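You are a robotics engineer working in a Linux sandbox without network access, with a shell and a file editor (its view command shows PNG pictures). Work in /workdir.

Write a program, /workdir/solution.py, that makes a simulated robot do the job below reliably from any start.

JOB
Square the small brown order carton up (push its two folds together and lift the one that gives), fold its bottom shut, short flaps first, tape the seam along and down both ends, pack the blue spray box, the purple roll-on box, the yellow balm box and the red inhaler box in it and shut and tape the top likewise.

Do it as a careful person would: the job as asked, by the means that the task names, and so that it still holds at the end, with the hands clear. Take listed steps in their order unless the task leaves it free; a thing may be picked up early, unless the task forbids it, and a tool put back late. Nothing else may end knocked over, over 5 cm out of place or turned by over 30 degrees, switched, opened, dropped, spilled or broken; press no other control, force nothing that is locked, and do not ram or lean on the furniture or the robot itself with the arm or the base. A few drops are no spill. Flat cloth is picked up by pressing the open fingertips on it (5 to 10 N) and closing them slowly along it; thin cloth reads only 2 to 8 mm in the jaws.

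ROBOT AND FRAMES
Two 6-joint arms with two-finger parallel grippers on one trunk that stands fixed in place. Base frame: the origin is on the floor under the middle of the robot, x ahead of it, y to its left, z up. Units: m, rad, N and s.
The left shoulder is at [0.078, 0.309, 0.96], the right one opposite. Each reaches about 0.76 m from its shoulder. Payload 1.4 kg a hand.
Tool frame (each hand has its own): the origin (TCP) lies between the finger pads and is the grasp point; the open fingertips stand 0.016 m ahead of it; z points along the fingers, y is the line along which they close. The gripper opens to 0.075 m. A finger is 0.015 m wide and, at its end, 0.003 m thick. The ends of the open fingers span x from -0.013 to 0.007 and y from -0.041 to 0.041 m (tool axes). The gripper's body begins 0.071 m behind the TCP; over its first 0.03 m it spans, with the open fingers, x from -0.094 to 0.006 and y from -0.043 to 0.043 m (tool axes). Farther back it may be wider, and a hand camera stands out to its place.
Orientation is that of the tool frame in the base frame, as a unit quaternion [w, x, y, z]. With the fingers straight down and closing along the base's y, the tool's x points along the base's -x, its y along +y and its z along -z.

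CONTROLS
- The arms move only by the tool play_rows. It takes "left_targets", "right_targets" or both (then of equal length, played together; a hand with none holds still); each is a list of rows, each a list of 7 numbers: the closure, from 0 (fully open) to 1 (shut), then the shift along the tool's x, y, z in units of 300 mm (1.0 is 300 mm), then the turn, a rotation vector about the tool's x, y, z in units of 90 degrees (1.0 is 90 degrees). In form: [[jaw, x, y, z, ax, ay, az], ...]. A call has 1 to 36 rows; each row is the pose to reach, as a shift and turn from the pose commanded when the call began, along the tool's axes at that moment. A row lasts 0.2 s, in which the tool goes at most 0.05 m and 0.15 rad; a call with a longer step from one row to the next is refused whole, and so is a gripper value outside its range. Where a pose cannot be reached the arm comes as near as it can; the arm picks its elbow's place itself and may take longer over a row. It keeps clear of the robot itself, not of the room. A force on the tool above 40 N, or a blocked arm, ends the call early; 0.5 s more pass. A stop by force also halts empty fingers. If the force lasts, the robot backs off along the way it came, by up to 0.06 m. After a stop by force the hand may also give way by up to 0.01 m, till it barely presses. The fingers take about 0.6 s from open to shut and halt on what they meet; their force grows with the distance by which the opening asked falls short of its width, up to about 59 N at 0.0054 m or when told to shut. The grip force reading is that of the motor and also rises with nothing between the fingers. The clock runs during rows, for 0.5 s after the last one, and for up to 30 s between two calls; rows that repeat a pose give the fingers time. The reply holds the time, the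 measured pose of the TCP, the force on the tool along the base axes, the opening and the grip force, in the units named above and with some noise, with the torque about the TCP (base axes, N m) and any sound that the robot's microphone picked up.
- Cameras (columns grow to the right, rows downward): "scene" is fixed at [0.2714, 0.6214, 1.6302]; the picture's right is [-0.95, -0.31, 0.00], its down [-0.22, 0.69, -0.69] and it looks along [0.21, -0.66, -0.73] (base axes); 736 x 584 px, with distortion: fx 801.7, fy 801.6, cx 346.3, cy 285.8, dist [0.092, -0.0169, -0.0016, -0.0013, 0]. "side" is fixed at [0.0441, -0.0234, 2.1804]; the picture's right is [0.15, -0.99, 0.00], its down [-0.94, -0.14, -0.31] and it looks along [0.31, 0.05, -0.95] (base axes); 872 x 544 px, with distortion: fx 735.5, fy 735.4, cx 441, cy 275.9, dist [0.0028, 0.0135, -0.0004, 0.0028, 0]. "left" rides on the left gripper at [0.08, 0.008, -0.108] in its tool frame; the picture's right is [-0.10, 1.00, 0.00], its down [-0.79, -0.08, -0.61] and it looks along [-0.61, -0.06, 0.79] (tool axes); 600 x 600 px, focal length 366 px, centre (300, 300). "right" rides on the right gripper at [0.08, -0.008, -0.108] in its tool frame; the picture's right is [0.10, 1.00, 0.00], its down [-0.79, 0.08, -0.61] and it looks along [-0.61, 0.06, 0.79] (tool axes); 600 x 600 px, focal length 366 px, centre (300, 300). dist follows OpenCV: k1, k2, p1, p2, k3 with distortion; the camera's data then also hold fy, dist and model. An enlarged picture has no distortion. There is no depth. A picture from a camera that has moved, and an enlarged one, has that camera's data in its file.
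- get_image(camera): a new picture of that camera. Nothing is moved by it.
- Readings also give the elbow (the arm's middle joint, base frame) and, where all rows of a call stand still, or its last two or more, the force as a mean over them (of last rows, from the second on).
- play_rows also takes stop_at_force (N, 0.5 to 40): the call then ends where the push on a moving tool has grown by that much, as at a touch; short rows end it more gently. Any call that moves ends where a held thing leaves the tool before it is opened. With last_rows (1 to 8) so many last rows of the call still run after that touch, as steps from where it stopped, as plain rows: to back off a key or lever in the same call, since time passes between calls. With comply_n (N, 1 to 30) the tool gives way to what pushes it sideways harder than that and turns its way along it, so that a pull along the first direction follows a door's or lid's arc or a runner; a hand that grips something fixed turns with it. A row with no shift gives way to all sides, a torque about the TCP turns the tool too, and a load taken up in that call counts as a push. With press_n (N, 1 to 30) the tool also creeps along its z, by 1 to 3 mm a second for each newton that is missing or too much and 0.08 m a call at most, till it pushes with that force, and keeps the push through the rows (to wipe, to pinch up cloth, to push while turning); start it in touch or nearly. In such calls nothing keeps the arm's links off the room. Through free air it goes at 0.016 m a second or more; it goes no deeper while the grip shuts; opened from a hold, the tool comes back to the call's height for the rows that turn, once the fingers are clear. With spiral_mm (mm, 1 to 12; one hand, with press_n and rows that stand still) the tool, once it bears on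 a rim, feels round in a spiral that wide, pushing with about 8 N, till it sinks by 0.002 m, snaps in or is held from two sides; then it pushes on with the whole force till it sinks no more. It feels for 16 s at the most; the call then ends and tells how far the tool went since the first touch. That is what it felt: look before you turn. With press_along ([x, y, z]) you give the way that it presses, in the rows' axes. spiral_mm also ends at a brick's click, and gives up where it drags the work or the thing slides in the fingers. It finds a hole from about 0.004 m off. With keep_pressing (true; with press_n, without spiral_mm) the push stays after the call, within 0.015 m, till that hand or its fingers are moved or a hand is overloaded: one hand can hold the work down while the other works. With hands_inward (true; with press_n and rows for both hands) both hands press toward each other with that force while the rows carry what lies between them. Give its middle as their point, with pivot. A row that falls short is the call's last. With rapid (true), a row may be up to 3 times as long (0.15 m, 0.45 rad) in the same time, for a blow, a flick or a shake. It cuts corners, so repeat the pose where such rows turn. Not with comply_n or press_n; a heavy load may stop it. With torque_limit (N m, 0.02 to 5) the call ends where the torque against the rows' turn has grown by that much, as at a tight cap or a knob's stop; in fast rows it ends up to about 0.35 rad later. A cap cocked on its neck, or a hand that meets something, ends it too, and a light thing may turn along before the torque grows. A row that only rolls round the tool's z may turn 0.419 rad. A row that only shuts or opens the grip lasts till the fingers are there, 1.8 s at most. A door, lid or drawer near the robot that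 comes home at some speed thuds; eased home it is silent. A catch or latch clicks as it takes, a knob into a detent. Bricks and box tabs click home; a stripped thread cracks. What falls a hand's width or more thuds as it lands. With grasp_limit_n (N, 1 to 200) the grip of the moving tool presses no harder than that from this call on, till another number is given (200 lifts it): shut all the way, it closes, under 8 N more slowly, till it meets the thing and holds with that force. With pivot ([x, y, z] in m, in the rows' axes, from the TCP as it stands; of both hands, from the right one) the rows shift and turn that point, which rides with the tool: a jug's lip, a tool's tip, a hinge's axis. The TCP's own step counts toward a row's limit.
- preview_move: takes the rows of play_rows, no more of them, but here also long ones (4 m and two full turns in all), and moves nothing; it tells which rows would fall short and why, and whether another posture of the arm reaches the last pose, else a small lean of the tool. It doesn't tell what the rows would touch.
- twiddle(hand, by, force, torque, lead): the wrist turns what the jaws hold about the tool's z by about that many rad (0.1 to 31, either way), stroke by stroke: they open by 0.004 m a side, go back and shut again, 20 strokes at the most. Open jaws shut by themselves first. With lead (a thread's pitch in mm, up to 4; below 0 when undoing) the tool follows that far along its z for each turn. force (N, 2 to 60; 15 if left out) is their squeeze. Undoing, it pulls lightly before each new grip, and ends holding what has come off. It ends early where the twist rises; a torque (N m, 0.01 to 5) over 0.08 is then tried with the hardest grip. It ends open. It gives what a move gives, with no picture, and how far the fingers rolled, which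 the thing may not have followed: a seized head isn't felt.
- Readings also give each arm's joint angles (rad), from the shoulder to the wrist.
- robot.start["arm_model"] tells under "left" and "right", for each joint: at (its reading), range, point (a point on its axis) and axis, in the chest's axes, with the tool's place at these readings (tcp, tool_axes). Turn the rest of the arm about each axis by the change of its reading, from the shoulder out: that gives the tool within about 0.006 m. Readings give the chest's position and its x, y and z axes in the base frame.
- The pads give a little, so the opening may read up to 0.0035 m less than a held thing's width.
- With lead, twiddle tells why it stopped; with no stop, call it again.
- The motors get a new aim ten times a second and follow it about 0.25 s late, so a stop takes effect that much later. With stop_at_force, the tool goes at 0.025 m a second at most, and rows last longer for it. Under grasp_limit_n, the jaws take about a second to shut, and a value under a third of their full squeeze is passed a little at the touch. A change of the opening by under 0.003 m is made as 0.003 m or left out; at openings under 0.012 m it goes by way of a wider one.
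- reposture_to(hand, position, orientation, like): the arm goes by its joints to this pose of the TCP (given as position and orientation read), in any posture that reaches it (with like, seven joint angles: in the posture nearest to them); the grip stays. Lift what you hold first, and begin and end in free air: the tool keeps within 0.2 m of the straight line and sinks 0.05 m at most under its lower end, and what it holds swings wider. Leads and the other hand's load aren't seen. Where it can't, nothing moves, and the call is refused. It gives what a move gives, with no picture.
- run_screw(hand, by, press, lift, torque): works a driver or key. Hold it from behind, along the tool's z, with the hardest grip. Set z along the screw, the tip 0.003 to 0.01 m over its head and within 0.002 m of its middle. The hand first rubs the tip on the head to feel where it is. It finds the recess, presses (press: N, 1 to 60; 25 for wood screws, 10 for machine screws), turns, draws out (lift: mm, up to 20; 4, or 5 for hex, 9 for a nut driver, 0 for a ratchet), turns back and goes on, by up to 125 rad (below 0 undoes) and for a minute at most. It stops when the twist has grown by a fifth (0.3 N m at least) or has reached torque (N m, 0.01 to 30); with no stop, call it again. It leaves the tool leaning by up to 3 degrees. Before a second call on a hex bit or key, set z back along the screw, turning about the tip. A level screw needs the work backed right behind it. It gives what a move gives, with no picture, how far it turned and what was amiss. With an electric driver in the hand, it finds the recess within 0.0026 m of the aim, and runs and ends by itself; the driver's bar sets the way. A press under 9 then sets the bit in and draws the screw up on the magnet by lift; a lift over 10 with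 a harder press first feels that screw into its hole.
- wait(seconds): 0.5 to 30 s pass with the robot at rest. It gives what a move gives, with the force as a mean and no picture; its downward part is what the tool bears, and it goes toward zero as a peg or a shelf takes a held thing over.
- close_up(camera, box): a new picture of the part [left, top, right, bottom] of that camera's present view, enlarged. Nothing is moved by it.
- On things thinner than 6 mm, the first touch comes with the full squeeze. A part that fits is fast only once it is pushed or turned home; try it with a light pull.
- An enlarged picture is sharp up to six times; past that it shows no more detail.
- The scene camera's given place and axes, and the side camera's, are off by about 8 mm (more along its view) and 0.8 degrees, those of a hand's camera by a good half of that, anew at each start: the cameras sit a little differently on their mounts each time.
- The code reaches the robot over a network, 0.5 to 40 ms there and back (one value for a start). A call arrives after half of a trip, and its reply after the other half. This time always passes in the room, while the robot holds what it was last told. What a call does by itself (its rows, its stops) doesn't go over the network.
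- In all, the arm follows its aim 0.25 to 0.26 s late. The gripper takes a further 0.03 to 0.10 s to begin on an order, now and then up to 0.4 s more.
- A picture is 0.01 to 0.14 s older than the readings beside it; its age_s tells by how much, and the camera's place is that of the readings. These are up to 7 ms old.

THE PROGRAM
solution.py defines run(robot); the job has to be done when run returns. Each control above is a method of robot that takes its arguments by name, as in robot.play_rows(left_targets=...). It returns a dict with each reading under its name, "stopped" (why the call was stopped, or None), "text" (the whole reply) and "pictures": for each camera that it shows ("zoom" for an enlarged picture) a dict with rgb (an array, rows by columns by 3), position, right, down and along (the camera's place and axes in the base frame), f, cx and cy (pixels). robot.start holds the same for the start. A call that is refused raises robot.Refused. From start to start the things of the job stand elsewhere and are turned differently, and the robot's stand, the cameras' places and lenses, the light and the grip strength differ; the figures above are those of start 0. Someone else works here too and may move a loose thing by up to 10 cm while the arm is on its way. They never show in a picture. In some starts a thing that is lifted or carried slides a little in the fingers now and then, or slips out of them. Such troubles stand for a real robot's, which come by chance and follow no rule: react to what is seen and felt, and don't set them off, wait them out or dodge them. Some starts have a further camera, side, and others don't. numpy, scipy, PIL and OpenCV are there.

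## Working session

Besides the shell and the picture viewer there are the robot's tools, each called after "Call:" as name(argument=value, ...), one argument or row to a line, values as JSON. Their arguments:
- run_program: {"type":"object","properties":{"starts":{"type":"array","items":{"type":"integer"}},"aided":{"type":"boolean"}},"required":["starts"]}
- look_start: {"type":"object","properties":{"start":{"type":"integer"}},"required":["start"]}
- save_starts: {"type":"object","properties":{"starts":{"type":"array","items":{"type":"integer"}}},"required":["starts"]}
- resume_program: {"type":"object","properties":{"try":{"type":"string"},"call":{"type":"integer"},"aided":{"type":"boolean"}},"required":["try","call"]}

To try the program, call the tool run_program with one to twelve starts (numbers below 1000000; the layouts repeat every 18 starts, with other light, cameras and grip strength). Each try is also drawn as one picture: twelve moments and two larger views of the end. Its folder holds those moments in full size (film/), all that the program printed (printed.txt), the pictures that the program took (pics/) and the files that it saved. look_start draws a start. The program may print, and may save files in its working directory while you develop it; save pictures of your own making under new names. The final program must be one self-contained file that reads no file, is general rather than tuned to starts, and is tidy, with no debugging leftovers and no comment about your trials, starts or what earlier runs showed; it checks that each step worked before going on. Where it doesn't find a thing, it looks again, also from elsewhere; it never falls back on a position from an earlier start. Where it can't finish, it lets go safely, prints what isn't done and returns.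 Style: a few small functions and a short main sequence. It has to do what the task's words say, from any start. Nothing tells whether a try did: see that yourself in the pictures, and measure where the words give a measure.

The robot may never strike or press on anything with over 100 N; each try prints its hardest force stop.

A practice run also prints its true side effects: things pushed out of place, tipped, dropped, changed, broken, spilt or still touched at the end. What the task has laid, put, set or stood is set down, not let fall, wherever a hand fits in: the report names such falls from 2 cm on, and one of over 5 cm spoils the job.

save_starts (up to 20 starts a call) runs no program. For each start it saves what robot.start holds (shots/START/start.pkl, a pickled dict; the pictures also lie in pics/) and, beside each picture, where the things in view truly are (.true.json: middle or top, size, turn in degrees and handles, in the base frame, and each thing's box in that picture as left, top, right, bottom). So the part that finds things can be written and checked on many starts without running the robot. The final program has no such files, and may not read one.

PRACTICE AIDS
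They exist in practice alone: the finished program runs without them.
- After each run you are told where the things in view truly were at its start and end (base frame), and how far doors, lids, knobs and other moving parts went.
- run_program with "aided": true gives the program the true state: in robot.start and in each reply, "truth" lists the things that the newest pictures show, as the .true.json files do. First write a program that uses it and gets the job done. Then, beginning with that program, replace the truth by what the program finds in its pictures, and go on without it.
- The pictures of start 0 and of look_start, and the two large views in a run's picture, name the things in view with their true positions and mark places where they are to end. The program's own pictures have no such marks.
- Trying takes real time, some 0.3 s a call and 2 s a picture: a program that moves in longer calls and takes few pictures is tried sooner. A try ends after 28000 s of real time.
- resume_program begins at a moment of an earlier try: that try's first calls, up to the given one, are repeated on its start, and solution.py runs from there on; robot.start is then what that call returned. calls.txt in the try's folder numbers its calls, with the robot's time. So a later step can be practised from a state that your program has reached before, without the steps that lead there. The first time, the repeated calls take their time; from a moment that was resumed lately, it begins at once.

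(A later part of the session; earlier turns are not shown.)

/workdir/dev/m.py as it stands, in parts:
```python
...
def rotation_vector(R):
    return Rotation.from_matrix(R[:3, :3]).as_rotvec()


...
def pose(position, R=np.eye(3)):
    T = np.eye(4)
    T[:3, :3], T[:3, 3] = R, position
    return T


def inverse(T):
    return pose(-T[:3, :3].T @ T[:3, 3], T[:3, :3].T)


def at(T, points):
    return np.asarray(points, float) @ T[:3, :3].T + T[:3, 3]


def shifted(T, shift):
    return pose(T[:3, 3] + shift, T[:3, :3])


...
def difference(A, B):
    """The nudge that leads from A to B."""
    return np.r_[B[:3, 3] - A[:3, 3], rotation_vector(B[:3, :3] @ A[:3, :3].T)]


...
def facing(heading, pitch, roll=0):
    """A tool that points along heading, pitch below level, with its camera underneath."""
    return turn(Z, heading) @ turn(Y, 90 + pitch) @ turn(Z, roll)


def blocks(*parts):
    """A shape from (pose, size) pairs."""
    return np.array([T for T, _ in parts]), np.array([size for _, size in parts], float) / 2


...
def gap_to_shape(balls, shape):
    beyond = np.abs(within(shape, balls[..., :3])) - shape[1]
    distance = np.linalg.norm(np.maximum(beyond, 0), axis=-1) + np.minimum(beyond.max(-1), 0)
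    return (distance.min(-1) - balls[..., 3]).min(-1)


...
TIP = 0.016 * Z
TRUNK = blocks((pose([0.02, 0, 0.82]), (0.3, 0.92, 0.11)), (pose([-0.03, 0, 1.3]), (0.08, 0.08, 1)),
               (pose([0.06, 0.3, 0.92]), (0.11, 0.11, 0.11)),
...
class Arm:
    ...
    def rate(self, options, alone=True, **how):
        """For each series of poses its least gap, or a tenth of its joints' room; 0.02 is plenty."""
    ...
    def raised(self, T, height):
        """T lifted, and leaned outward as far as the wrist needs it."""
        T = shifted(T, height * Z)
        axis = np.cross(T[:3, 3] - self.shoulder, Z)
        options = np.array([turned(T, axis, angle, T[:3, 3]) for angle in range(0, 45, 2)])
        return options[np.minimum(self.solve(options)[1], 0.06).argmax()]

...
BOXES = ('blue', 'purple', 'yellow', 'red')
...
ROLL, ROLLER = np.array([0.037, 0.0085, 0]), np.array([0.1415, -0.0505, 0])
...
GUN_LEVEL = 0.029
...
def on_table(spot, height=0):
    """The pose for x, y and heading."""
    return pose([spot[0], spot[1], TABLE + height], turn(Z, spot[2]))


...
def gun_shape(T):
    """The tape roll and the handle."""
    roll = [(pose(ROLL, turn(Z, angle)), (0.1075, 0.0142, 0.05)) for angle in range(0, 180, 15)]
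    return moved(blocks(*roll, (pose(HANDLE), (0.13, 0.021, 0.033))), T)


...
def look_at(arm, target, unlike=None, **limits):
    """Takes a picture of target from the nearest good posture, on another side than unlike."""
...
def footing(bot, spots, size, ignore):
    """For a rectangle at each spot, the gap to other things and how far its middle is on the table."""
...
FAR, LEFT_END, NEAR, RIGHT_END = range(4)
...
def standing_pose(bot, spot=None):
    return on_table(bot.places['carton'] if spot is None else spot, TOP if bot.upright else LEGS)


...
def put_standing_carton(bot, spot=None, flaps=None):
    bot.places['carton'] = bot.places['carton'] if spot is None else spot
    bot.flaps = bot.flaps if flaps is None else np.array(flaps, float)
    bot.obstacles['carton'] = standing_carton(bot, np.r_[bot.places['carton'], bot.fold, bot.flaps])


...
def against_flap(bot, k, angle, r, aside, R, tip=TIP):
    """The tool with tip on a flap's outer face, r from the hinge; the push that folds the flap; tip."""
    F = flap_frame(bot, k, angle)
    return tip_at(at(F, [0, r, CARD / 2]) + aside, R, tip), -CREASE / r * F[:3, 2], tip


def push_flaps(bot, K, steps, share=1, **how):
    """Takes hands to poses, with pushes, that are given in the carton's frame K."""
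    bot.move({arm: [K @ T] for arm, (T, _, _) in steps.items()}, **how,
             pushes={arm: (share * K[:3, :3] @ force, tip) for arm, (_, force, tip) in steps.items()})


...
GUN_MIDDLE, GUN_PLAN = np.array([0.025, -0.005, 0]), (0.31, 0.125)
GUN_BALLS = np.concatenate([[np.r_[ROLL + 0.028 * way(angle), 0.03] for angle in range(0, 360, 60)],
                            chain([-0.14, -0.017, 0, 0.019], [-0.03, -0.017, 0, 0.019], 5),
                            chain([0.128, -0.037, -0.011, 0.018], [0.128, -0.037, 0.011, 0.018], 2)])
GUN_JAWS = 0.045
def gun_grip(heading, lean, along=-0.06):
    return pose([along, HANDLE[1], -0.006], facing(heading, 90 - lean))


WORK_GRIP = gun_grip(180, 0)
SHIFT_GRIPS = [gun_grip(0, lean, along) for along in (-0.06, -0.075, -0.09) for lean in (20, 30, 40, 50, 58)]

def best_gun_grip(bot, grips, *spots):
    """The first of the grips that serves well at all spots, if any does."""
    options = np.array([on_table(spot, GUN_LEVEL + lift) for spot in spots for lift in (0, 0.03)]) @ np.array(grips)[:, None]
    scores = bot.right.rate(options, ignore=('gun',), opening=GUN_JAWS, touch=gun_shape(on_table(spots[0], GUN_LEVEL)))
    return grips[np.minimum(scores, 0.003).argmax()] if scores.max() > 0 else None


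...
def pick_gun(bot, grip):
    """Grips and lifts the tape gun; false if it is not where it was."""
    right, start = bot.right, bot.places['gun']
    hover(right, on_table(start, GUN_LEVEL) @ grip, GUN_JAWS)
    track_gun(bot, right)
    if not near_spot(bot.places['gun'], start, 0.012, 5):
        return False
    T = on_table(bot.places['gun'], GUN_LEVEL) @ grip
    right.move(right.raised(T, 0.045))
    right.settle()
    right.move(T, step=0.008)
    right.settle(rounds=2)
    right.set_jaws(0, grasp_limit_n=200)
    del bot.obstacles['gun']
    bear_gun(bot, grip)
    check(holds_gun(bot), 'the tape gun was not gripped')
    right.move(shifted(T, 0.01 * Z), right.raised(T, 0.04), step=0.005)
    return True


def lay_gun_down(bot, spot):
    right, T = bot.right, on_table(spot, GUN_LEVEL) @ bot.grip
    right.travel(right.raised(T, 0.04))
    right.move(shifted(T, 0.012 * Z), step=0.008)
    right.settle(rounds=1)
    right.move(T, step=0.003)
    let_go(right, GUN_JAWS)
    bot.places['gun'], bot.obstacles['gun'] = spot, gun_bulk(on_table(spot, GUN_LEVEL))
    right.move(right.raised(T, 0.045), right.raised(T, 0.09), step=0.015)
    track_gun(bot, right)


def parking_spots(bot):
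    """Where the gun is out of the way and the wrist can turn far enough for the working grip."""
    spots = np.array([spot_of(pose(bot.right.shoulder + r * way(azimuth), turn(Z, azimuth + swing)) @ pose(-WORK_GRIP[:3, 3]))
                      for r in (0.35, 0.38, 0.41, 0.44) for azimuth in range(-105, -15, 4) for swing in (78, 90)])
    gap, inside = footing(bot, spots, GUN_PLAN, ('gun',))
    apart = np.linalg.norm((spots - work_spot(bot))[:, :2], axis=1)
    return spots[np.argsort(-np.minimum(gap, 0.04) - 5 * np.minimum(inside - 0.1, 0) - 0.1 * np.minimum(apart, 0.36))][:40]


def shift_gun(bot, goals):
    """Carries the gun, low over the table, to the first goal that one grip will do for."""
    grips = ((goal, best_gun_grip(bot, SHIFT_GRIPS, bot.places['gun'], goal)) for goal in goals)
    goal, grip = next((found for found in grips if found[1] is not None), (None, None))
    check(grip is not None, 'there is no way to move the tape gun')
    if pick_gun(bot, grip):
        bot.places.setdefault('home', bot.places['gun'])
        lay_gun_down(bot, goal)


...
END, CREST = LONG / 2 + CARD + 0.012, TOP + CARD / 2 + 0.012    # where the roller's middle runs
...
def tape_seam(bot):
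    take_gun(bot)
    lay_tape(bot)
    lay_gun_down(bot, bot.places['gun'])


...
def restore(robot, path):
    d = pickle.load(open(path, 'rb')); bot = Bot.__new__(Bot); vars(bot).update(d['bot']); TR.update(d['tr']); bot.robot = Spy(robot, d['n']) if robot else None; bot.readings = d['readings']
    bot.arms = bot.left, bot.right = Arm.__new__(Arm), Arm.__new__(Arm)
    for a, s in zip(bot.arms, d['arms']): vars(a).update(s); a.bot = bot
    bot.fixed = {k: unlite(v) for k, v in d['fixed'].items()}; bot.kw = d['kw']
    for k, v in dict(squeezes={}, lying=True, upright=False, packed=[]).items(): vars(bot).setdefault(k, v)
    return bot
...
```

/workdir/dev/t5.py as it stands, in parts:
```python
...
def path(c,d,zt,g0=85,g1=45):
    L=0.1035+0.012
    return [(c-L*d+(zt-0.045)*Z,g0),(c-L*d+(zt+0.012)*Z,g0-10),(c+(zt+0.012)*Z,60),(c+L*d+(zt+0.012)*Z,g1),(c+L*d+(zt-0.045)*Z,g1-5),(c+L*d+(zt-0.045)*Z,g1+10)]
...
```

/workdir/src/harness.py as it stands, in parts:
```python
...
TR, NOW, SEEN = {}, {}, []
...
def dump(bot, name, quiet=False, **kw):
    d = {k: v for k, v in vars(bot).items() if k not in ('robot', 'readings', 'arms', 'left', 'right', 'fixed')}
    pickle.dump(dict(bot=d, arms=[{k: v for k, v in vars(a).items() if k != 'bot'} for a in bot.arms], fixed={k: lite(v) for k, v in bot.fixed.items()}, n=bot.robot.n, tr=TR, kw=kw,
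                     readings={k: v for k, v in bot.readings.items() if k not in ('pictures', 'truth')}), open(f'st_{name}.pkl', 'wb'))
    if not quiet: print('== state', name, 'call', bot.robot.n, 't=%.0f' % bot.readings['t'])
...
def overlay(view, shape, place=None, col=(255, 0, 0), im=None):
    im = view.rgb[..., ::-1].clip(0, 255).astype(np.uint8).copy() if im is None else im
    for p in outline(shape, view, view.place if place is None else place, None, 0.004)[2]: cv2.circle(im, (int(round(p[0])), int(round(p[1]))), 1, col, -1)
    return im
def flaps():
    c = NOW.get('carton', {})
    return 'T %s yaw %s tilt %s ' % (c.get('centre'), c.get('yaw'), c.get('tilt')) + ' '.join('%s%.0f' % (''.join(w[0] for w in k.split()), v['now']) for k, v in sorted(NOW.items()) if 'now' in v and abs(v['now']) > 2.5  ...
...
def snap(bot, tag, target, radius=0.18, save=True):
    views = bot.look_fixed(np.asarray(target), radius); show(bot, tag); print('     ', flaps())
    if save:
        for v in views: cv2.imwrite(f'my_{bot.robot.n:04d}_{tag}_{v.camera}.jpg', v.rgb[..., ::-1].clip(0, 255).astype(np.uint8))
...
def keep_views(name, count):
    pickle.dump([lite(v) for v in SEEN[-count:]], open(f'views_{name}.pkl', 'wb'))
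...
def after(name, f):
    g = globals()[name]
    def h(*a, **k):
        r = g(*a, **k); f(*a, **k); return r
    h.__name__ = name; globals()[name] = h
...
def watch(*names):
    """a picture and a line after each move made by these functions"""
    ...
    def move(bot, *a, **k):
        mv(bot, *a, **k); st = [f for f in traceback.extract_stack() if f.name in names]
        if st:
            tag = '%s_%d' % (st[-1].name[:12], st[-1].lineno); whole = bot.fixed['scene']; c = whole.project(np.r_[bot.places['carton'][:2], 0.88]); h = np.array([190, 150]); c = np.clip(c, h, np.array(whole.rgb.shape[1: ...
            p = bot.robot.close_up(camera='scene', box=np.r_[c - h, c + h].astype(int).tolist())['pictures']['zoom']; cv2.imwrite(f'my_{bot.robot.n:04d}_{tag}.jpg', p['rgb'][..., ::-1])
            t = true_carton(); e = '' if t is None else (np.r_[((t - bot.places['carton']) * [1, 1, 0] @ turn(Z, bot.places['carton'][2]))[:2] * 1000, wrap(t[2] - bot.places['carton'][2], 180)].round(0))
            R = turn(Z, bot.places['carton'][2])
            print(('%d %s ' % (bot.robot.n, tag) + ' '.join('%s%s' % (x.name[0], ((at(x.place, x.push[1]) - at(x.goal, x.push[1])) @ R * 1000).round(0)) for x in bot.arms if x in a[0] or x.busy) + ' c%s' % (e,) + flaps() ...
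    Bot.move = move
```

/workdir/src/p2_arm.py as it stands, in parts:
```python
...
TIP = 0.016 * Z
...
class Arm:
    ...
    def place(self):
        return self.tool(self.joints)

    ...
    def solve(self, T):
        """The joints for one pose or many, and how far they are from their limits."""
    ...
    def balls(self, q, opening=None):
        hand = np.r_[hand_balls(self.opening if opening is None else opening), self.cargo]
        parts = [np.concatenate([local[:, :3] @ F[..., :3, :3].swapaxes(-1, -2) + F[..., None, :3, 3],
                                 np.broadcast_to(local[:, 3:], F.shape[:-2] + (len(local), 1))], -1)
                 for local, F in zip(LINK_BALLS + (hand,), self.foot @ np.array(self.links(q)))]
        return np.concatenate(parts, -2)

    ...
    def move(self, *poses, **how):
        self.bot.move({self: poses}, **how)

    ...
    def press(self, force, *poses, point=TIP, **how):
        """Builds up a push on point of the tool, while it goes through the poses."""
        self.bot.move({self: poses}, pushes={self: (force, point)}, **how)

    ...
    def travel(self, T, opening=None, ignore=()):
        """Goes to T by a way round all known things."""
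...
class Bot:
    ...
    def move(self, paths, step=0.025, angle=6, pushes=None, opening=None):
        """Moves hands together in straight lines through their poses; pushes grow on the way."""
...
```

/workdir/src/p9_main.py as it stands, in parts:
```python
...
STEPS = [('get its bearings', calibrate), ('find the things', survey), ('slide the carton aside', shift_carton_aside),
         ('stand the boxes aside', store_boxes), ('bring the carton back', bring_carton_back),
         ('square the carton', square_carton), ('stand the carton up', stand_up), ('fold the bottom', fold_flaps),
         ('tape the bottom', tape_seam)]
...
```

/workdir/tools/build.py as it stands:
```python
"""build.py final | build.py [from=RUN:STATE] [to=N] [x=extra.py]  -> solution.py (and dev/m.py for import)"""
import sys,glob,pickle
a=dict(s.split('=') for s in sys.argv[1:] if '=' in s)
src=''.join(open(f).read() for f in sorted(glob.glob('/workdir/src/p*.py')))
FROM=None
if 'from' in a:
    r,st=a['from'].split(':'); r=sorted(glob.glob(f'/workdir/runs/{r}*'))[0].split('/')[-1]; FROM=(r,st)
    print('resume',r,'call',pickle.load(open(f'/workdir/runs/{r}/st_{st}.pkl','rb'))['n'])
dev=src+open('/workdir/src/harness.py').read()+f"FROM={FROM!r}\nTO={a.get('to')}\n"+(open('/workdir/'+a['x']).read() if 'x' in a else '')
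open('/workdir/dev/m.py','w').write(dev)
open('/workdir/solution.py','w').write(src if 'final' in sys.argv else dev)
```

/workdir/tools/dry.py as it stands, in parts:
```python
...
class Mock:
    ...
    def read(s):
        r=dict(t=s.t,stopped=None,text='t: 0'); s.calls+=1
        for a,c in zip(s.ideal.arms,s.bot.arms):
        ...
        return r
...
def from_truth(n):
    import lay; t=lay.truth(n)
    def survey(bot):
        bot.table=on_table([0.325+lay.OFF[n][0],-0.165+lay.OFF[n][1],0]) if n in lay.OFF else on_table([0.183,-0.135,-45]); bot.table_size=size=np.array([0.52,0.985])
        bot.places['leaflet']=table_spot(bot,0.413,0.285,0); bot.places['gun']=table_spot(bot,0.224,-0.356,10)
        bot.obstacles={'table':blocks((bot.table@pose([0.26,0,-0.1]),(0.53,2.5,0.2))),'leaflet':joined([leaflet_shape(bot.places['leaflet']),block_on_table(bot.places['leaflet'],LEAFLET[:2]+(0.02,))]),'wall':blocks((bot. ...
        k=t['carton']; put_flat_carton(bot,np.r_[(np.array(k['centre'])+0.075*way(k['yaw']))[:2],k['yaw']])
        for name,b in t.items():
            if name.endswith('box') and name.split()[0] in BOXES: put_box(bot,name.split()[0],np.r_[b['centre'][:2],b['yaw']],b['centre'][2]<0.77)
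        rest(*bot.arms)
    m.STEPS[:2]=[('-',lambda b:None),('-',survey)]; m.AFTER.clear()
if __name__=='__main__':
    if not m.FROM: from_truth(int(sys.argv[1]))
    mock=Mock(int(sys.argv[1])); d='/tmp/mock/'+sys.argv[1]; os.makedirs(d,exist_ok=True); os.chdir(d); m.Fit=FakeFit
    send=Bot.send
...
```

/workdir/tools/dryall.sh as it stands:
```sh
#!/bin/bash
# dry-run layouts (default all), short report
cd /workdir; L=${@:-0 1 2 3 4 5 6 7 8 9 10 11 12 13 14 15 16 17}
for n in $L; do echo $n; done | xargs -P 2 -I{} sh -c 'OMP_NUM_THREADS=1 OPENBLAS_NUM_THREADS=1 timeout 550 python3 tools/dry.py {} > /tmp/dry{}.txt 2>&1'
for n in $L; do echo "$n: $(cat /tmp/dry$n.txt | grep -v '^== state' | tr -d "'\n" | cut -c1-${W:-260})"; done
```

View /workdir/v/a.png

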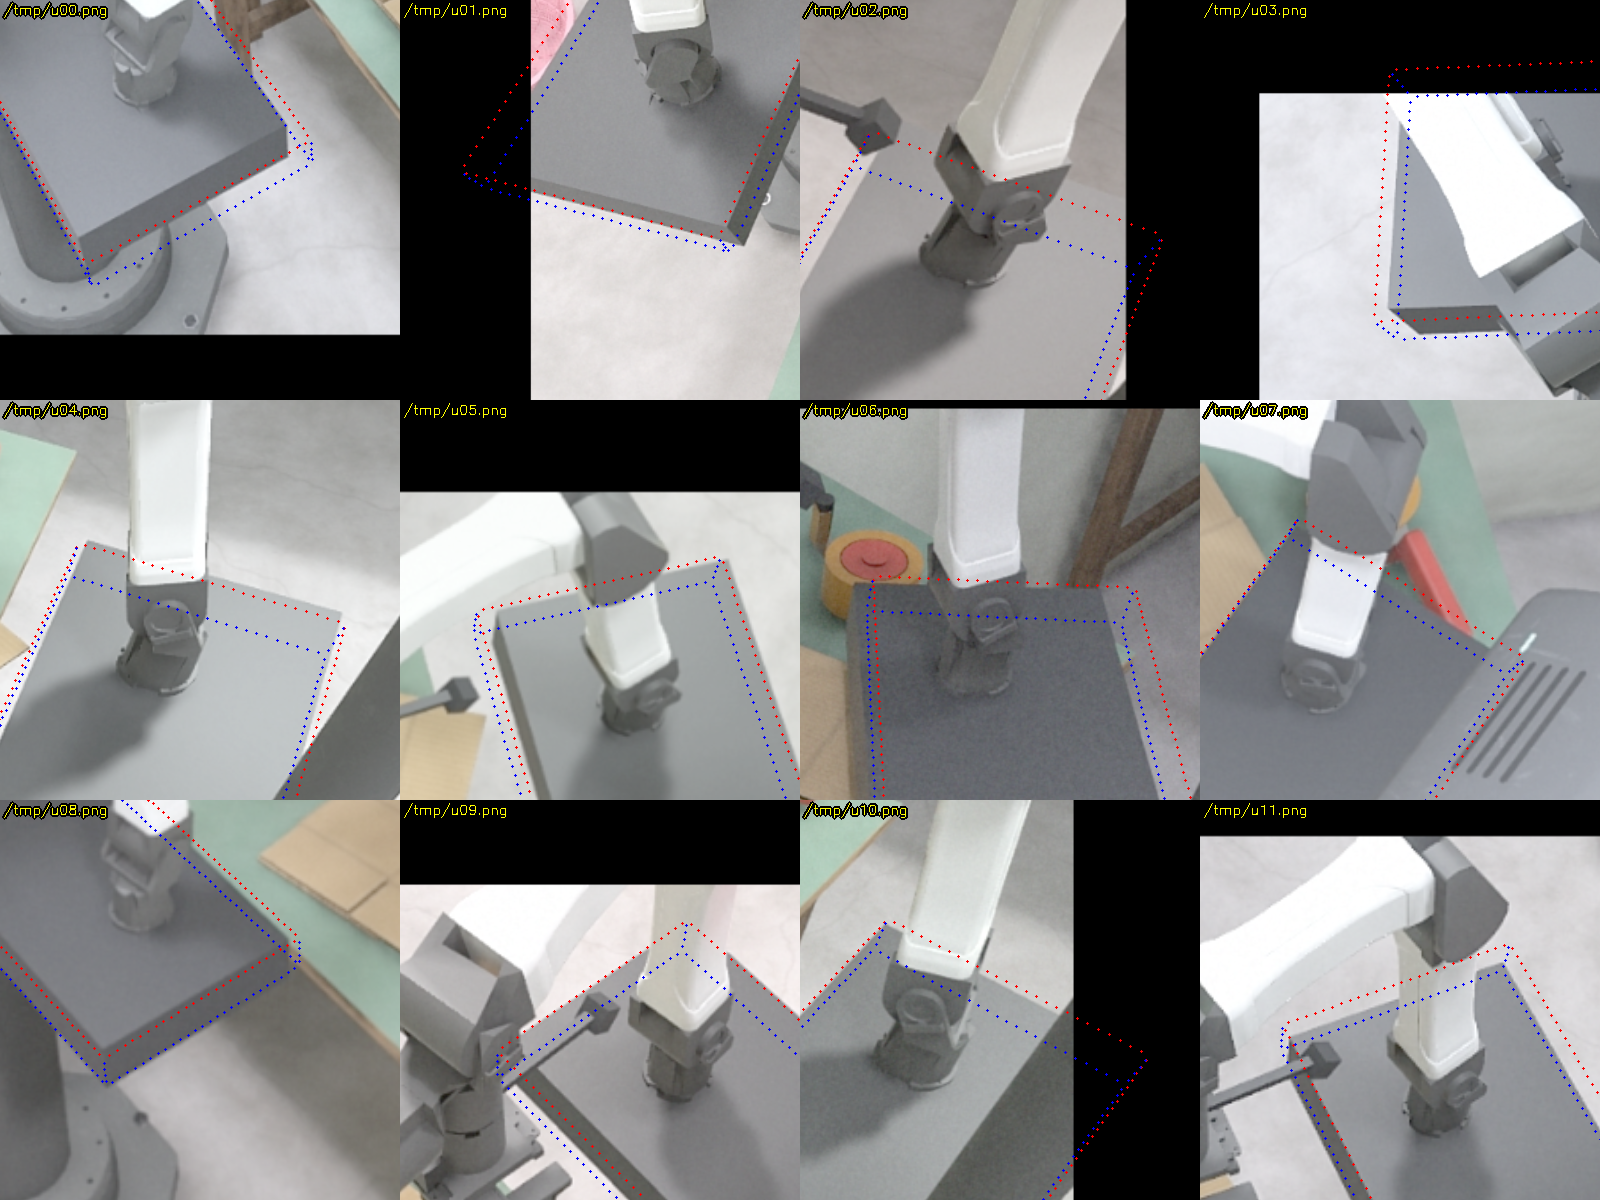

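```bash
cd /workdir; cat > x/b.py <<'E'
def extra(bot):
    R=bot.right; G=on_table([0.09,-0.545,-35],GUN_LEVEL); C=inverse(R.command)
    T2=blocks((pose([0.04, 0, 0.82]), (0.24, 0.88, 0.06)))
    for h,along,lean in [(0,a,l) for a in (-0.05,-0.06,-0.075,-0.09) for l in (0,10,20,30)]+[(180,a,l) for a in (-0.05,-0.06,-0.09) for l in (0,10)]:
        T=G@gun_grip(h,lean,along); rows=[]
        for P in (pose([0.3,-0.5,1.0],facing(-40,85)),shifted(T,0.2*Z),T):
            L=C@P; rows.append([0.4]+(L[:3,3]/0.3).tolist()+(rotation_vector(L)/(np.pi/2)).tolist())
        t=bot.robot.preview_move(right_targets=rows)['text']
        print(h,along,lean,'%.0f'%(gap_to_shape(R.balls(R.solve(T)[0],0.045),T2)*1000),[l[:170] for l in t.split('\n') if not l.startswith(('truth','left_','right_','chest','t:'))][:2])
E
python3 tools/build.py to=0 x=x/b.py
```

```text
(no output)
```

Call:
run_program(
  starts=[8],
  aided=true,
)

```text
start 8: the program ran to its end; ended at 1 s after 22 calls; force stops 0; side effects: none; picture: runs/079_start8/film.png
truly, at the start (base frame, m): small brown order carton middle [0.291, -0.22, 0.742], turned -118.0 degrees; blue spray box middle [0.626, 0.125, 0.757], turned -161.0 degrees; small brown order carton inside top [0.249, -0.198, 0.818], turned -118.0 degrees; purple roll-on box middle [0.493, 0.074, 0.757], turned 119.0 degrees; yellow balm box middle [0.438, -0.086, 0.757], turned 140.0 degrees; red inhaler box middle [0.578, -0.117, 0.757], turned 53.0 degrees; small brown order carton left wall middle [0.303, -0.198, 0.748], turned to 2.0 degrees (shut 90.0, open 0.0); small brown order carton left top flap middle [0.38, -0.239, 0.748], turned to 0.0 degrees (shut 90.0, open 0.0); small brown order carton front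 top flap middle [0.371, -0.263, 0.742], turned to 0.0 degrees (shut 90.0, open 0.0); small brown order carton left bottom flap middle [0.225, -0.157, 0.748], turned to 0.0 degrees (shut 90.0, open 0.0); small brown order carton front bottom flap middle [0.21, -0.177, 0.742], turned to 0.0 degrees (shut 90.0, open 0.0); small brown order carton back wall middle [0.22, -0.352, 0.751], turned to 178.0 degrees (shut 90.0, open 0.0); small brown order carton back top flap middle [0.301, -0.395, 0.751], turned to 0.0 degrees (shut 90.0, open 0.0); small brown order carton back bottom flap middle [0.14, -0.309, 0.751], turned to 0.0 degrees (shut 90.0, open 0.0); carton leaflet middle [0.678, -0.233, 0.873], turned -135.0 degrees; red tape gun middle [0.09, -0.545, 0.769], turned -35.0 degrees
truly, at the end (base frame, m): small brown order carton middle [0.291, -0.22, 0.742], turned -118.0 degrees; blue spray box middle [0.626, 0.125, 0.757], turned -161.0 degrees; small brown order carton inside top [0.249, -0.198, 0.818], turned -118.0 degrees; purple roll-on box middle [0.493, 0.074, 0.757], turned 119.0 degrees; yellow balm box middle [0.438, -0.086, 0.757], turned 140.0 degrees; red inhaler box middle [0.578, -0.117, 0.757], turned 53.0 degrees; small brown order carton left wall middle [0.303, -0.198, 0.748], turned to 2.0 degrees (shut 90.0, open 0.0); small brown order carton left top flap middle [0.38, -0.239, 0.748], turned to 0.0 degrees (shut 90.0, open 0.0); small brown order carton front top flap middle [0.371, -0.263, 0.742], turned to 0.0 degrees (shut 90.0, open 0.0); small brown order carton left bottom flap middle [0.225, -0.157, 0.748], turned to 0.0 degrees (shut 90.0, open 0.0); small brown order carton front bottom flap middle [0.21, -0.177, 0.742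], turned to 0.0 degrees (shut 90.0, open 0.0); small brown order carton back wall middle [0.22, -0.352, 0.751], turned to 178.0 degrees (shut 90.0, open 0.0); small brown order carton back top flap middle [0.301, -0.395, 0.751], turned to 0.0 degrees (shut 90.0, open 0.0); small brown order carton back bottom flap middle [0.14, -0.309, 0.751], turned to 0.0 degrees (shut 90.0, open 0.0); carton leaflet middle [0.678, -0.233, 0.873], turned -135.0 degrees; red tape gun middle [0.09, -0.545, 0.769], turned -35.0 degrees
truly, parts that move: small brown order carton left wall turns from 90 (shut) to 0 (open) degrees: 2 at the start, 2 to 2 on the way, 2 at the end; small brown order carton left top flap turns from 90 (shut) to 0 (open) degrees: 0 at the start, 0 to 0 on the way, 0 at the end; small brown order carton front top flap turns from 90 (shut) to 0 (open) degrees: 0 at the start, 0 to 0 on the way, 0 at the end; small brown order carton left bottom flap turns from 90 (shut) to 0 (open) degrees: 0 at the start, 0 to 0 on the way, 0 at the end; small brown order carton front bottom flap turns from 90 (shut) to 0 (open) degrees: 0 at the start, 0 to 0 on the way, 0 at the end; small brown order carton back wall turns from 90 (shut) to 0 (open) degrees: 178 at the start, 178 to 178 on the way, 178 at the end; small brown order carton back top flap turns from 90 (shut) to 0 (open) degrees: 0 at the start, 0 to 0 on the way, 0 at the end; small brown order carton back bottom flap turns from 90 (shut) to 0 (open) degrees: 0 at the start, 0 to 0 on the way, 0 at the end
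0 -0.05 0 30 ['every row is in reach']
0 -0.05 10 14 ['every row is in reach']
0 -0.05 20 4 ['every row is in reach']
0 -0.05 30 -3 ['every row is in reach']
0 -0.06 0 25 ['every row is in reach']
0 -0.06 10 9 ['every row is in reach']
0 -0.06 20 -2 ['every row is in reach']
0 -0.06 30 -8 ['every row is in reach']
0 -0.075 0 18 ['every row is in reach']
0 -0.075 10 1 ['every row is in reach']
0 -0.075 20 -10 ['every row is in reach']
0 -0.075 30 -14 ['every row is in reach']
0 -0.09 0 12 ['every row is in reach']
0 -0.09 10 -7 ['every row is in reach']
0 -0.09 20 -12 ['every row is in reach']
0 -0.09 30 -7 ['every row is in reach']
180 -0.05 0 2 ['right hand would fall short: row 2, 3 (row 2: joint 6 at its end (1 is at the shoulder); short by 0.122 m and 1.484 rad; no clear posture reaches the last pose from here;']
180 -0.05 10 9 ['right hand would fall short: row 2, 3 (row 2: joint 6 at its end (1 is at the shoulder); short by 0.124 m and 1.501 rad; no clear posture reaches the last pose from here;']
180 -0.06 0 -4 ['right hand would fall short: row 2, 3 (row 2: joint 6 at its end (1 is at the shoulder); short by 0.126 m and 1.484 rad; no clear posture reaches the last pose from here;']
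180 -0.06 10 3 ['right hand would fall short: row 2, 3 (row 2: joint 6 at its end (1 is at the shoulder); short by 0.128 m and 1.501 rad; no clear posture reaches the last pose from here;']
180 -0.09 0 -21 ['right hand would fall short: row 2, 3 (row 2: joint 6 at its end (1 is at the shoulder); short by 0.138 m and 1.501 rad; no clear posture reaches the last pose from here;']
180 -0.09 10 -14 ['right hand would fall short: row 2, 3 (row 2: joint 6 at its end (1 is at the shoulder); short by 0.141 m and 1.518 rad; no clear posture reaches the last pose from here;']
```

```bash
cd /workdir; python3 - <<'E'
import sys; sys.path.insert(0,'tools'); from ed import *
p8='/workdir/src/p8_tape.py'
sub(p2 if 'TRUNK = ' in open(p2).read() else p1,"(pose([0.02, 0, 0.82]), (0.3, 0.92, 0.11))","(pose([0.04, 0, 0.821]), (0.26, 0.88, 0.082))")
sub(p8,"SHIFT_GRIPS = [gun_grip(0, lean, along) for along in (-0.06, -0.075, -0.09) for lean in (20, 30, 40, 50, 58)]",
 "SHIFT_GRIPS = [gun_grip(0, lean, along) for lean, along in ((22, -0.06), (32, -0.06), (42, -0.06), (50, -0.06), (16, -0.053))]")
sub(p8,"opening=GUN_JAWS, touch=gun_shape(on_table(spots[0], GUN_LEVEL)))","opening=GUN_JAWS)")
sub(p8,"for r in (0.35, 0.38, 0.41, 0.44) for azimuth in range(-105, -15, 4) for swing in (78, 90)])","for r in np.arange(0.26, 0.45, 0.03) for azimuth in range(-105, -15, 4) for swing in (73, 80, 90)])")
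E
python3 tools/build.py; cd dev; cat > b2.py <<'E'
from m import *
for n in (3,8,9,13):
    bot=restore(None,'/tmp/mock/%d/st_8.pkl'%n); R=bot.right; g=bot.places['gun']
    print(n,'gun',g,'carton',bot.places['carton'],[bot.places[c] for c in BOXES])
    def sc(grips,s):
        o=np.array([on_table(s, GUN_LEVEL + lift) for lift in (0, 0.03)]) @ np.array(grips)[:, None]
        return (R.rate(o, ignore=('gun',), opening=GUN_JAWS)*1000).round(0)
    print('  home',sc(SHIFT_GRIPS+[WORK_GRIP],g))
    for s in parking_spots(bot)[:3]: print('  ',s,footing(bot,s[None],GUN_PLAN,('gun',)),sc(SHIFT_GRIPS+[WORK_GRIP],s))
bot=restore(None,'/tmp/mock/13/st_fail.pkl'); R=bot.right; s=parking_spots(bot)[0]
q=np.linspace(R.aim,R.solve(R.raised(on_table(s,GUN_LEVEL)@bot.grip,0.04))[0],8)
for k,sh in bot.obstacles.items(): print(k,(gap_to_shape(R.balls(q),sh)*1000).round())
E
python3 b2.py
```

```text
3 gun [ 0.449 -0.521 10.   ] carton [  0.415  -0.17  128.   ] [array([ 0.64 , -0.195,  0.   ]), array([ 0.64 , -0.265,  0.   ]), array([ 0.64 , -0.335,  0.   ]), array([ 0.64 , -0.405,  0.   ])]
  home [  7.   8.   9.  10.   6. -18.]
   [ 0.363 -0.557 41.   ] (array([0.094]), array([0.1])) [ 7.  8.  9. 10.  6.  6.]
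   [ 0.395 -0.547 28.   ] (array([0.063]), array([0.111])) [ 7.  8.  9. 10.  6.  6.]
   [ 0.389 -0.542 35.   ] (array([0.066]), array([0.116])) [ 7.  8.  9. 10.  6.  6.]
8 gun [  0.09   -0.545 -35.   ] carton [  0.41  -0.17 128.  ] [array([  0.455,  -0.45 , -45.   ]), array([  0.356,  -0.549, 135.   ]), array([  0.307,  -0.598, -45.   ]), array([  0.406,  -0.499, -45.   ])]
  home [ -3.  -9. -13. -15.   6.  -4.]
   [  0.055  -0.55  -15.   ] (array([0.037]), array([0.108])) [ 7.  8.  9. -5.  6.  6.]
   [  0.054  -0.561 -25.   ] (array([0.028]), array([0.1])) [ 7.  8.  9. 10.  6.  6.]
   [  0.071  -0.568 -28.   ] (array([0.023]), array([0.107])) [ 7.  8.  9. 10.  6.  6.]
9 gun [ 0.449 -0.671 10.   ] carton [  0.395  -0.17  128.   ] [array([ 0.64 , -0.345,  0.   ]), array([  0.64 ,  -0.415, 180.   ]), array([ 0.64 , -0.555,  0.   ]), array([ 0.64 , -0.485,  0.   ])]
  home [ 7.  8.  9. 10.  6.  4.]
   [ 0.363 -0.557 41.   ] (array([0.055]), array([0.138])) [ 7.  8.  9. 10.  6.  6.]
   [ 0.344 -0.578 37.   ] (array([0.07]), array([0.119])) [ 7.  8.  9. 10.  6.  6.]
   [ 0.352 -0.585 27.   ] (array([0.057]), array([0.127])) [ 7.  8.  9. 10.  6.  6.]
13 gun [ 0.549 -0.671 10.   ] carton [  0.425  -0.17  128.   ] [array([ 0.67 , -0.475,  0.   ]), array([ 0.67 , -0.335,  0.   ]), array([ 0.67 , -0.545,  0.   ]), array([ 0.67 , -0.405,  0.   ])]
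  home [-30.  -6.   9.  10. -50. -34.]
   [ 0.434 -0.507 53.   ] (array([0.029]), array([0.109])) [ 7.  8.  9. 10.  6.  6.]
   [ 0.428 -0.538 39.   ] (array([0.018]), array([0.103])) [ 7.  8.  9. 10.  6.  6.]
   [ 0.447 -0.48  57.   ] (array([0.022]), array([0.122])) [ 7.  8.  9. 10.  6.  6.]
table [39. 37. 35. 34. 34. 35. 37. 39.]
leaflet [347. 327. 308. 292. 272. 242. 217. 198.]
wall [160. 170. 183. 199. 217. 238. 261. 286.]
yellow [ 24.  17.  11. -21. -17.  21.  61. 102.]
blue [89. 72. 62. 49. 16. -1. 22. 54.]
red [158. 138. 121. 110.  86.  54.  36.  48.]
purple [227. 206. 187. 172. 156. 123.  96.  81.]
carton [245. 246. 247. 229. 200. 172. 144. 119.]
```

```bash
cd /workdir; python3 - <<'E'
import sys; sys.path.insert(0,'tools'); from ed import *
sub(p8,"    right.move(shifted(T, 0.01 * Z), right.raised(T, 0.04), step=0.005)\n","    right.move(shifted(T, 0.01 * Z), step=0.004)\n    right.move(right.raised(T, 0.05), right.raised(T, 0.11), step=0.015)\n")
sub(p8,"    right.travel(right.raised(T, 0.04))\n    right.move(shifted(T, 0.012 * Z), step=0.008)\n","    right.travel(right.raised(T, 0.11))\n    right.move(right.raised(T, 0.05), shifted(T, 0.015 * Z), step=0.012)\n")
sub(p8,'"""Carries the gun, low over the table, to','"""Carries the gun to')
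E
python3 tools/build.py; time W=230 tools/dryall.sh
```

```text
0: FAILED at call 505 [tape_seam:2180, take_gun:2082] Trouble(the tape gun could not be taken)t=990 calls=368 {arms: (0.017, [push_flaps:1878]), trunkL: (0.024, [slide:1219]), trunkR: (0.023, [pick_gun:2039]), roomL: (0.061, [pick_bo
1: FAILED at call 549 [tape_seam:2180, take_gun:2082] Trouble(the tape gun could not be taken)t=1053 calls=396 {arms: (0.017, [push_flaps:1878]), trunkL: (0.021, [slide:1224]), trunkR: (0.02, [pick_gun:2033]), roomL: (0.095, [slide:1
2: FAILED at call 534 [tape_seam:2180, take_gun:2078, shift_gun:2070, pick_gun:2027, track_gun:2011, find_gun:1048, check:26] Trouble(the tape gun is not in sight)t=1027 calls=379 {arms: (0.017, [push_flaps:1878]), trunkL: (0.02, [sq
3: FAILED at call 477 [tape_seam:2180, take_gun:2078, shift_gun:2069, check:26] Trouble(there is no way to move the tape gun)t=971 calls=348 {arms: (0.017, [push_flaps:1878]), trunkL: (0.02, [carry_by_flap:1794]), trunkR: (0.027, [ho
4: FAILED at call 507 [tape_seam:2180, take_gun:2082] Trouble(the tape gun could not be taken)t=985 calls=370 {arms: (0.017, [push_flaps:1878]), trunkL: (0.021, [carry_box:1470]), trunkR: (0.027, [hover:1302]), roomL: (0.062, [carry_
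5: FAILED at call 463 [tape_seam:2180, take_gun:2078, shift_gun:2070, pick_gun:2027, track_gun:2011, find_gun:1048, check:26] Trouble(the tape gun is not in sight)t=955 calls=337 {arms: (0.017, [push_flaps:1878]), trunkL: (0.02, [car
6: FAILED at call 521 [tape_seam:2180, take_gun:2082] Trouble(the tape gun could not be taken)t=999 calls=379 {arms: (0.017, [push_flaps:1878]), trunkL: (0.03, [push:1626]), trunkR: (0.028, [pick_box:1444]), roomL: (0.128, [hover:123
7: FAILED at call 463 [tape_seam:2180, take_gun:2078, shift_gun:2070, pick_gun:2027, track_gun:2011, find_gun:1048, check:26] Trouble(the tape gun is not in sight)t=956 calls=337 {arms: (0.017, [push_flaps:1878]), trunkL: (0.02, [car
8: FAILED at call 501 [tape_seam:2180, take_gun:2078, shift_gun:2070, pick_gun:2027, track_gun:2011, find_gun:1048, check:26] Trouble(the tape gun is not in sight)t=1001 calls=361 {arms: (0.017, [push_flaps:1878]), trunkL: (0.014, [c
9: t=1055 calls=386 {arms: (0.017, [push_flaps:1878]), trunkL: (0.011, [hover:1302]), trunkR: (0.012, [lay_tape:2176]), roomL: (0.098, [rest:882]), roomR: (-0.003, [pick_gun:2033])}
10: t=1027 calls=368 {arms: (0.017, [push_flaps:1878]), trunkL: (0.021, [carry_box:1470]), trunkR: (0.021, [pick_box:1444]), roomL: (0.062, [carry_box:1467]), roomR: (0.007, [let_go:1460])}
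11: FAILED at call 483 [tape_seam:2180, take_gun:2078, shift_gun:2070, pick_gun:2027, track_gun:2011, find_gun:1048, check:26] Trouble(the tape gun is not in sight)t=969 calls=349 {arms: (0.017, [push_flaps:1878]), trunkL: (0.011, [sq
12: FAILED at call 441 [tape_seam:2180, take_gun:2078, shift_gun:2069, check:26] Trouble(there is no way to move the tape gun)t=919 calls=323 {arms: (0.017, [push_flaps:1878]), trunkL: (0.021, [slide:1219]), trunkR: (0.025, [hover:123
13: FAILED at call 481 [tape_seam:2180, take_gun:2082] Trouble(the tape gun could not be taken)t=971 calls=348 {arms: (0.017, [push_flaps:1878]), trunkL: (0.022, [slide:1221]), trunkR: (0.019, [pick_gun:2039]), roomL: (0.228, [rest:88
14: FAILED at call 466 [tape_seam:2180, take_gun:2078, shift_gun:2069, check:26] Trouble(there is no way to move the tape gun)t=958 calls=336 {arms: (0.017, [push_flaps:1878]), trunkL: (0.023, [slide:1225]), trunkR: (0.024, [pick_box:
15: FAILED at call 479 [tape_seam:2180, take_gun:2082] Trouble(the tape gun could not be taken)t=955 calls=348 {arms: (0.017, [push_flaps:1878]), trunkL: (0.027, [slide:1223]), trunkR: (0.021, [pick_box:1444]), roomL: (0.07, [pick_box
16: FAILED at call 485 [tape_seam:2180, take_gun:2082] Trouble(the tape gun could not be taken)t=952 calls=357 {arms: (0.017, [push_flaps:1878]), trunkL: (0.024, [slide:1224]), trunkR: (0.022, [pick_box:1444]), roomL: (0.189, [slide:1
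17: FAILED at call 561 [tape_seam:2180, take_gun:2082] Trouble(the tape gun could not be taken)t=1058 calls=405 {arms: (0.017, [push_flaps:1878]), trunkL: (0.024, [slide:1223]), trunkR: (0.028, [pick_box:1444]), roomL: (0.099, [rest:8
real	2m34.477s
user	4m27.909s
sys	0m21.486s
```

```bash
cd /workdir; python3 - <<'E'
import sys; sys.path.insert(0,'tools'); from ed import *
sub(p8,"    return grips[np.minimum(scores, 0.003).argmax()] if scores.max() > 0 else None","    return next((grip for grip, score in zip(grips, scores) if score > 0.004), None)")
sub(p8,"for spot in spots for lift in (0, 0.03)])","for spot in spots for lift in (0, 0.05)])")
D='tools/dry.py'
sub(D,"    m.STEPS[:2]=[","    m.find_gun=lambda *a: None\n    m.STEPS[:2]=[")
sub(D,"    mock=Mock(int(sys.argv[1])); d=","    if os.environ.get('AT'):\n        m.FROM=('../../tmp/mock/'+sys.argv[1],os.environ['AT'])\n    m.find_gun=lambda *a: None\n    mock=Mock(int(sys.argv[1])); d=")
E
python3 tools/build.py; time AT=8 W=230 tools/dryall.sh
```

```text
0: t=104 calls=48 {arms: (0.019, [roll:2127]), trunkL: (0.035, [lay_tape:2175]), trunkR: (0.024, [pick_gun:2039]), roomL: (0.378, [lay_gun_down:2052]), roomR: (0.178, [pick_gun:2040])}
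1: t=105 calls=48 {arms: (0.019, [roll:2127]), trunkL: (0.035, [lay_tape:2175]), trunkR: (0.021, [pick_gun:2035]), roomL: (0.378, [lay_gun_down:2052]), roomR: (0.138, [pick_gun:2040])}
2: t=106 calls=48 {arms: (0.019, [roll:2127]), trunkL: (0.036, [hold_far_flap:2144]), trunkR: (0.032, [lay_tape:2176]), roomL: (0.46, [lay_tape:2176]), roomR: (0.421, [lay_gun_down:2052])}
3: t=106 calls=48 {arms: (0.019, [roll:2127]), trunkL: (0.036, [hold_far_flap:2144]), trunkR: (0.032, [lay_tape:2176]), roomL: (0.46, [lay_tape:2176]), roomR: (0.43, [lay_gun_down:2046])}
4: t=103 calls=48 {arms: (0.019, [roll:2127]), trunkL: (0.035, [lay_tape:2175]), trunkR: (0.03, [pick_gun:2035]), roomL: (0.378, [lay_gun_down:2052]), roomR: (0.29, [lay_gun_down:2052])}
5: t=106 calls=48 {arms: (0.019, [roll:2127]), trunkL: (0.036, [hold_far_flap:2144]), trunkR: (0.032, [lay_tape:2176]), roomL: (0.46, [lay_tape:2176]), roomR: (0.43, [lay_gun_down:2046])}
6: t=103 calls=48 {arms: (0.019, [roll:2127]), trunkL: (0.035, [lay_tape:2175]), trunkR: (0.03, [pick_gun:2035]), roomL: (0.378, [lay_gun_down:2052]), roomR: (0.29, [lay_gun_down:2052])}
7: t=106 calls=48 {arms: (0.019, [roll:2127]), trunkL: (0.036, [hold_far_flap:2144]), trunkR: (0.032, [lay_tape:2176]), roomL: (0.46, [lay_tape:2176]), roomR: (0.421, [lay_gun_down:2052])}
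8: t=109 calls=48 {arms: (0.019, [roll:2127]), trunkL: (0.037, [hold_far_flap:2144]), trunkR: (0.006, [pick_gun:2039]), roomL: (0.501, [lay_tape:2176]), roomR: (0.438, [roll:2127])}
9: t=92 calls=37 {arms: (0.019, [roll:2127]), trunkL: (0.039, [hold_far_flap:2144]), trunkR: (0.012, [lay_tape:2176]), roomL: (0.623, [lay_gun_down:2052]), roomR: (0.043, [pick_gun:2033])}
10: t=103 calls=48 {arms: (0.019, [roll:2127]), trunkL: (0.035, [lay_tape:2175]), trunkR: (0.03, [pick_gun:2035]), roomL: (0.378, [lay_gun_down:2052]), roomR: (0.29, [lay_gun_down:2052])}
11: t=106 calls=48 {arms: (0.019, [roll:2127]), trunkL: (0.036, [hold_far_flap:2144]), trunkR: (0.022, [pick_gun:2033]), roomL: (0.46, [lay_tape:2176]), roomR: (0.204, [pick_gun:2040])}
12: t=106 calls=48 {arms: (0.019, [roll:2127]), trunkL: (0.036, [hold_far_flap:2144]), trunkR: (0.022, [pick_gun:2033]), roomL: (0.46, [lay_tape:2176]), roomR: (0.204, [pick_gun:2040])}
13: t=109 calls=48 {arms: (0.019, [roll:2127]), trunkL: (0.035, [lay_tape:2175]), trunkR: (0.019, [pick_gun:2033]), roomL: (0.378, [lay_gun_down:2052]), roomR: (0.074, [hover:1233])}
14: t=104 calls=48 {arms: (0.019, [roll:2127]), trunkL: (0.036, [hold_far_flap:2144]), trunkR: (0.028, [pick_gun:2035]), roomL: (0.46, [lay_tape:2176]), roomR: (0.421, [lay_gun_down:2052])}
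15: t=103 calls=48 {arms: (0.019, [roll:2127]), trunkL: (0.035, [lay_tape:2175]), trunkR: (0.03, [pick_gun:2035]), roomL: (0.378, [lay_gun_down:2052]), roomR: (0.29, [lay_gun_down:2052])}
16: t=104 calls=48 {arms: (0.019, [roll:2127]), trunkL: (0.036, [hold_far_flap:2144]), trunkR: (0.028, [pick_gun:2035]), roomL: (0.46, [lay_tape:2176]), roomR: (0.421, [lay_gun_down:2052])}
17: t=104 calls=48 {arms: (0.019, [roll:2127]), trunkL: (0.036, [hold_far_flap:2144]), trunkR: (0.028, [pick_gun:2035]), roomL: (0.46, [lay_tape:2176]), roomR: (0.421, [lay_gun_down:2052])}
real	0m37.988s
user	1m7.312s
sys	0m4.974s
```

```bash
cd /workdir; cat >> src/harness.py <<'E'

def true_roller(bot):
    t = NOW.get('red tape gun'); K = standing_pose(bot)
    if not t: return ''
    c, h = at(inverse(K), t['centre']), at(inverse(K), t['handles'][0]); e = h - c
    g = np.arctan2(e[2], e[0]) + np.radians(10.9); side = e[1] / np.linalg.norm(e)
    p = c + 0.1415 * np.array([-np.cos(g), -side, -np.sin(g)]) + 0.0505 * np.array([np.sin(g), 0, -np.cos(g)])
    own = at(inverse(K) @ bot.right.place @ inverse(bot.grip), ROLLER)
    return ' roller true%s own%s g%.0f' % (((p - CREST * Z) * 1000).round(0), ((own - CREST * Z) * 1000).round(0), np.degrees(g))
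def _gauge(bot):
    d = difference(WORK_GRIP, bot.grip); print('  %d gauge' % bot.robot.n, (d[:3] * 1000).round(0), np.degrees(d[3:]).round(1), true_roller(bot))
after('gauge_gun', _gauge)
def _gun(bot, *a):
    t = NOW.get('red tape gun')
    if t: print('  %d gun at' % bot.robot.n, bot.places['gun'], 'err', ((bot.places['gun'] - np.r_[t['centre'][:2], t['yaw']]) * [1000, 1000, 1]).round(0))
after('track_gun', _gun)
def mark(name): after(name, lambda bot, *a, **k: dump(bot, 'c%d' % bot.robot.n))
E
python3 - <<'E'
import sys; sys.path.insert(0,'tools'); from ed import *
sub(H,"+ ' c%s' % (e,) + flaps().split('tilt')[1])","+ ' c%s' % (e,) + flaps().split('tilt')[1] + (true_roller(bot) + ' h%d' % sum(h.count('rip') for h in bot.heard) if len(bot.right.cargo) == len(GUN_BALLS) else ''))")
E
cat > x/b.py <<'E'
watch('lay_tape'); mark('take_gun'); mark('hold_far_flap')
_g=gauge_gun
def gauge_gun(bot):
    try: _g(bot)
    finally:
        keep_views('gauge',4)
        for v in SEEN[-4:]: cv2.imwrite('my_g_%s.jpg'%v.camera,overlay(v,gun_shape(bot.right.place@inverse(bot.grip))))
def extra(bot):
    left=bot.left; K=standing_pose(bot)
    push_flaps(bot,K,{left:against_flap(bot, NEAR, 90, 0.057, 0.05 * X, facing(180, 35), TIP - 0.02 * Y)},2.3,step=0.006)
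    left.press(-11 * Z)
    bot.right.press(0 * Z, shifted(bot.right.goal, 0.06 * Z), step=0.012)
    bot.flaps[NEAR] = 90
    put_standing_carton(bot); dump(bot,'8')
    tape_seam(bot); dump(bot,'9')
    snap(bot,'end',at(K,0*Z)); cv2.imwrite('my_l.jpg',look_at(left,at(K,0.1*X),distances=(0.25,0.4),slopes=(20,45)).rgb[...,::-1])
E
python3 tools/build.py from=077:fail x=x/b.py
```

```text
resume 077_start9 call 592
```

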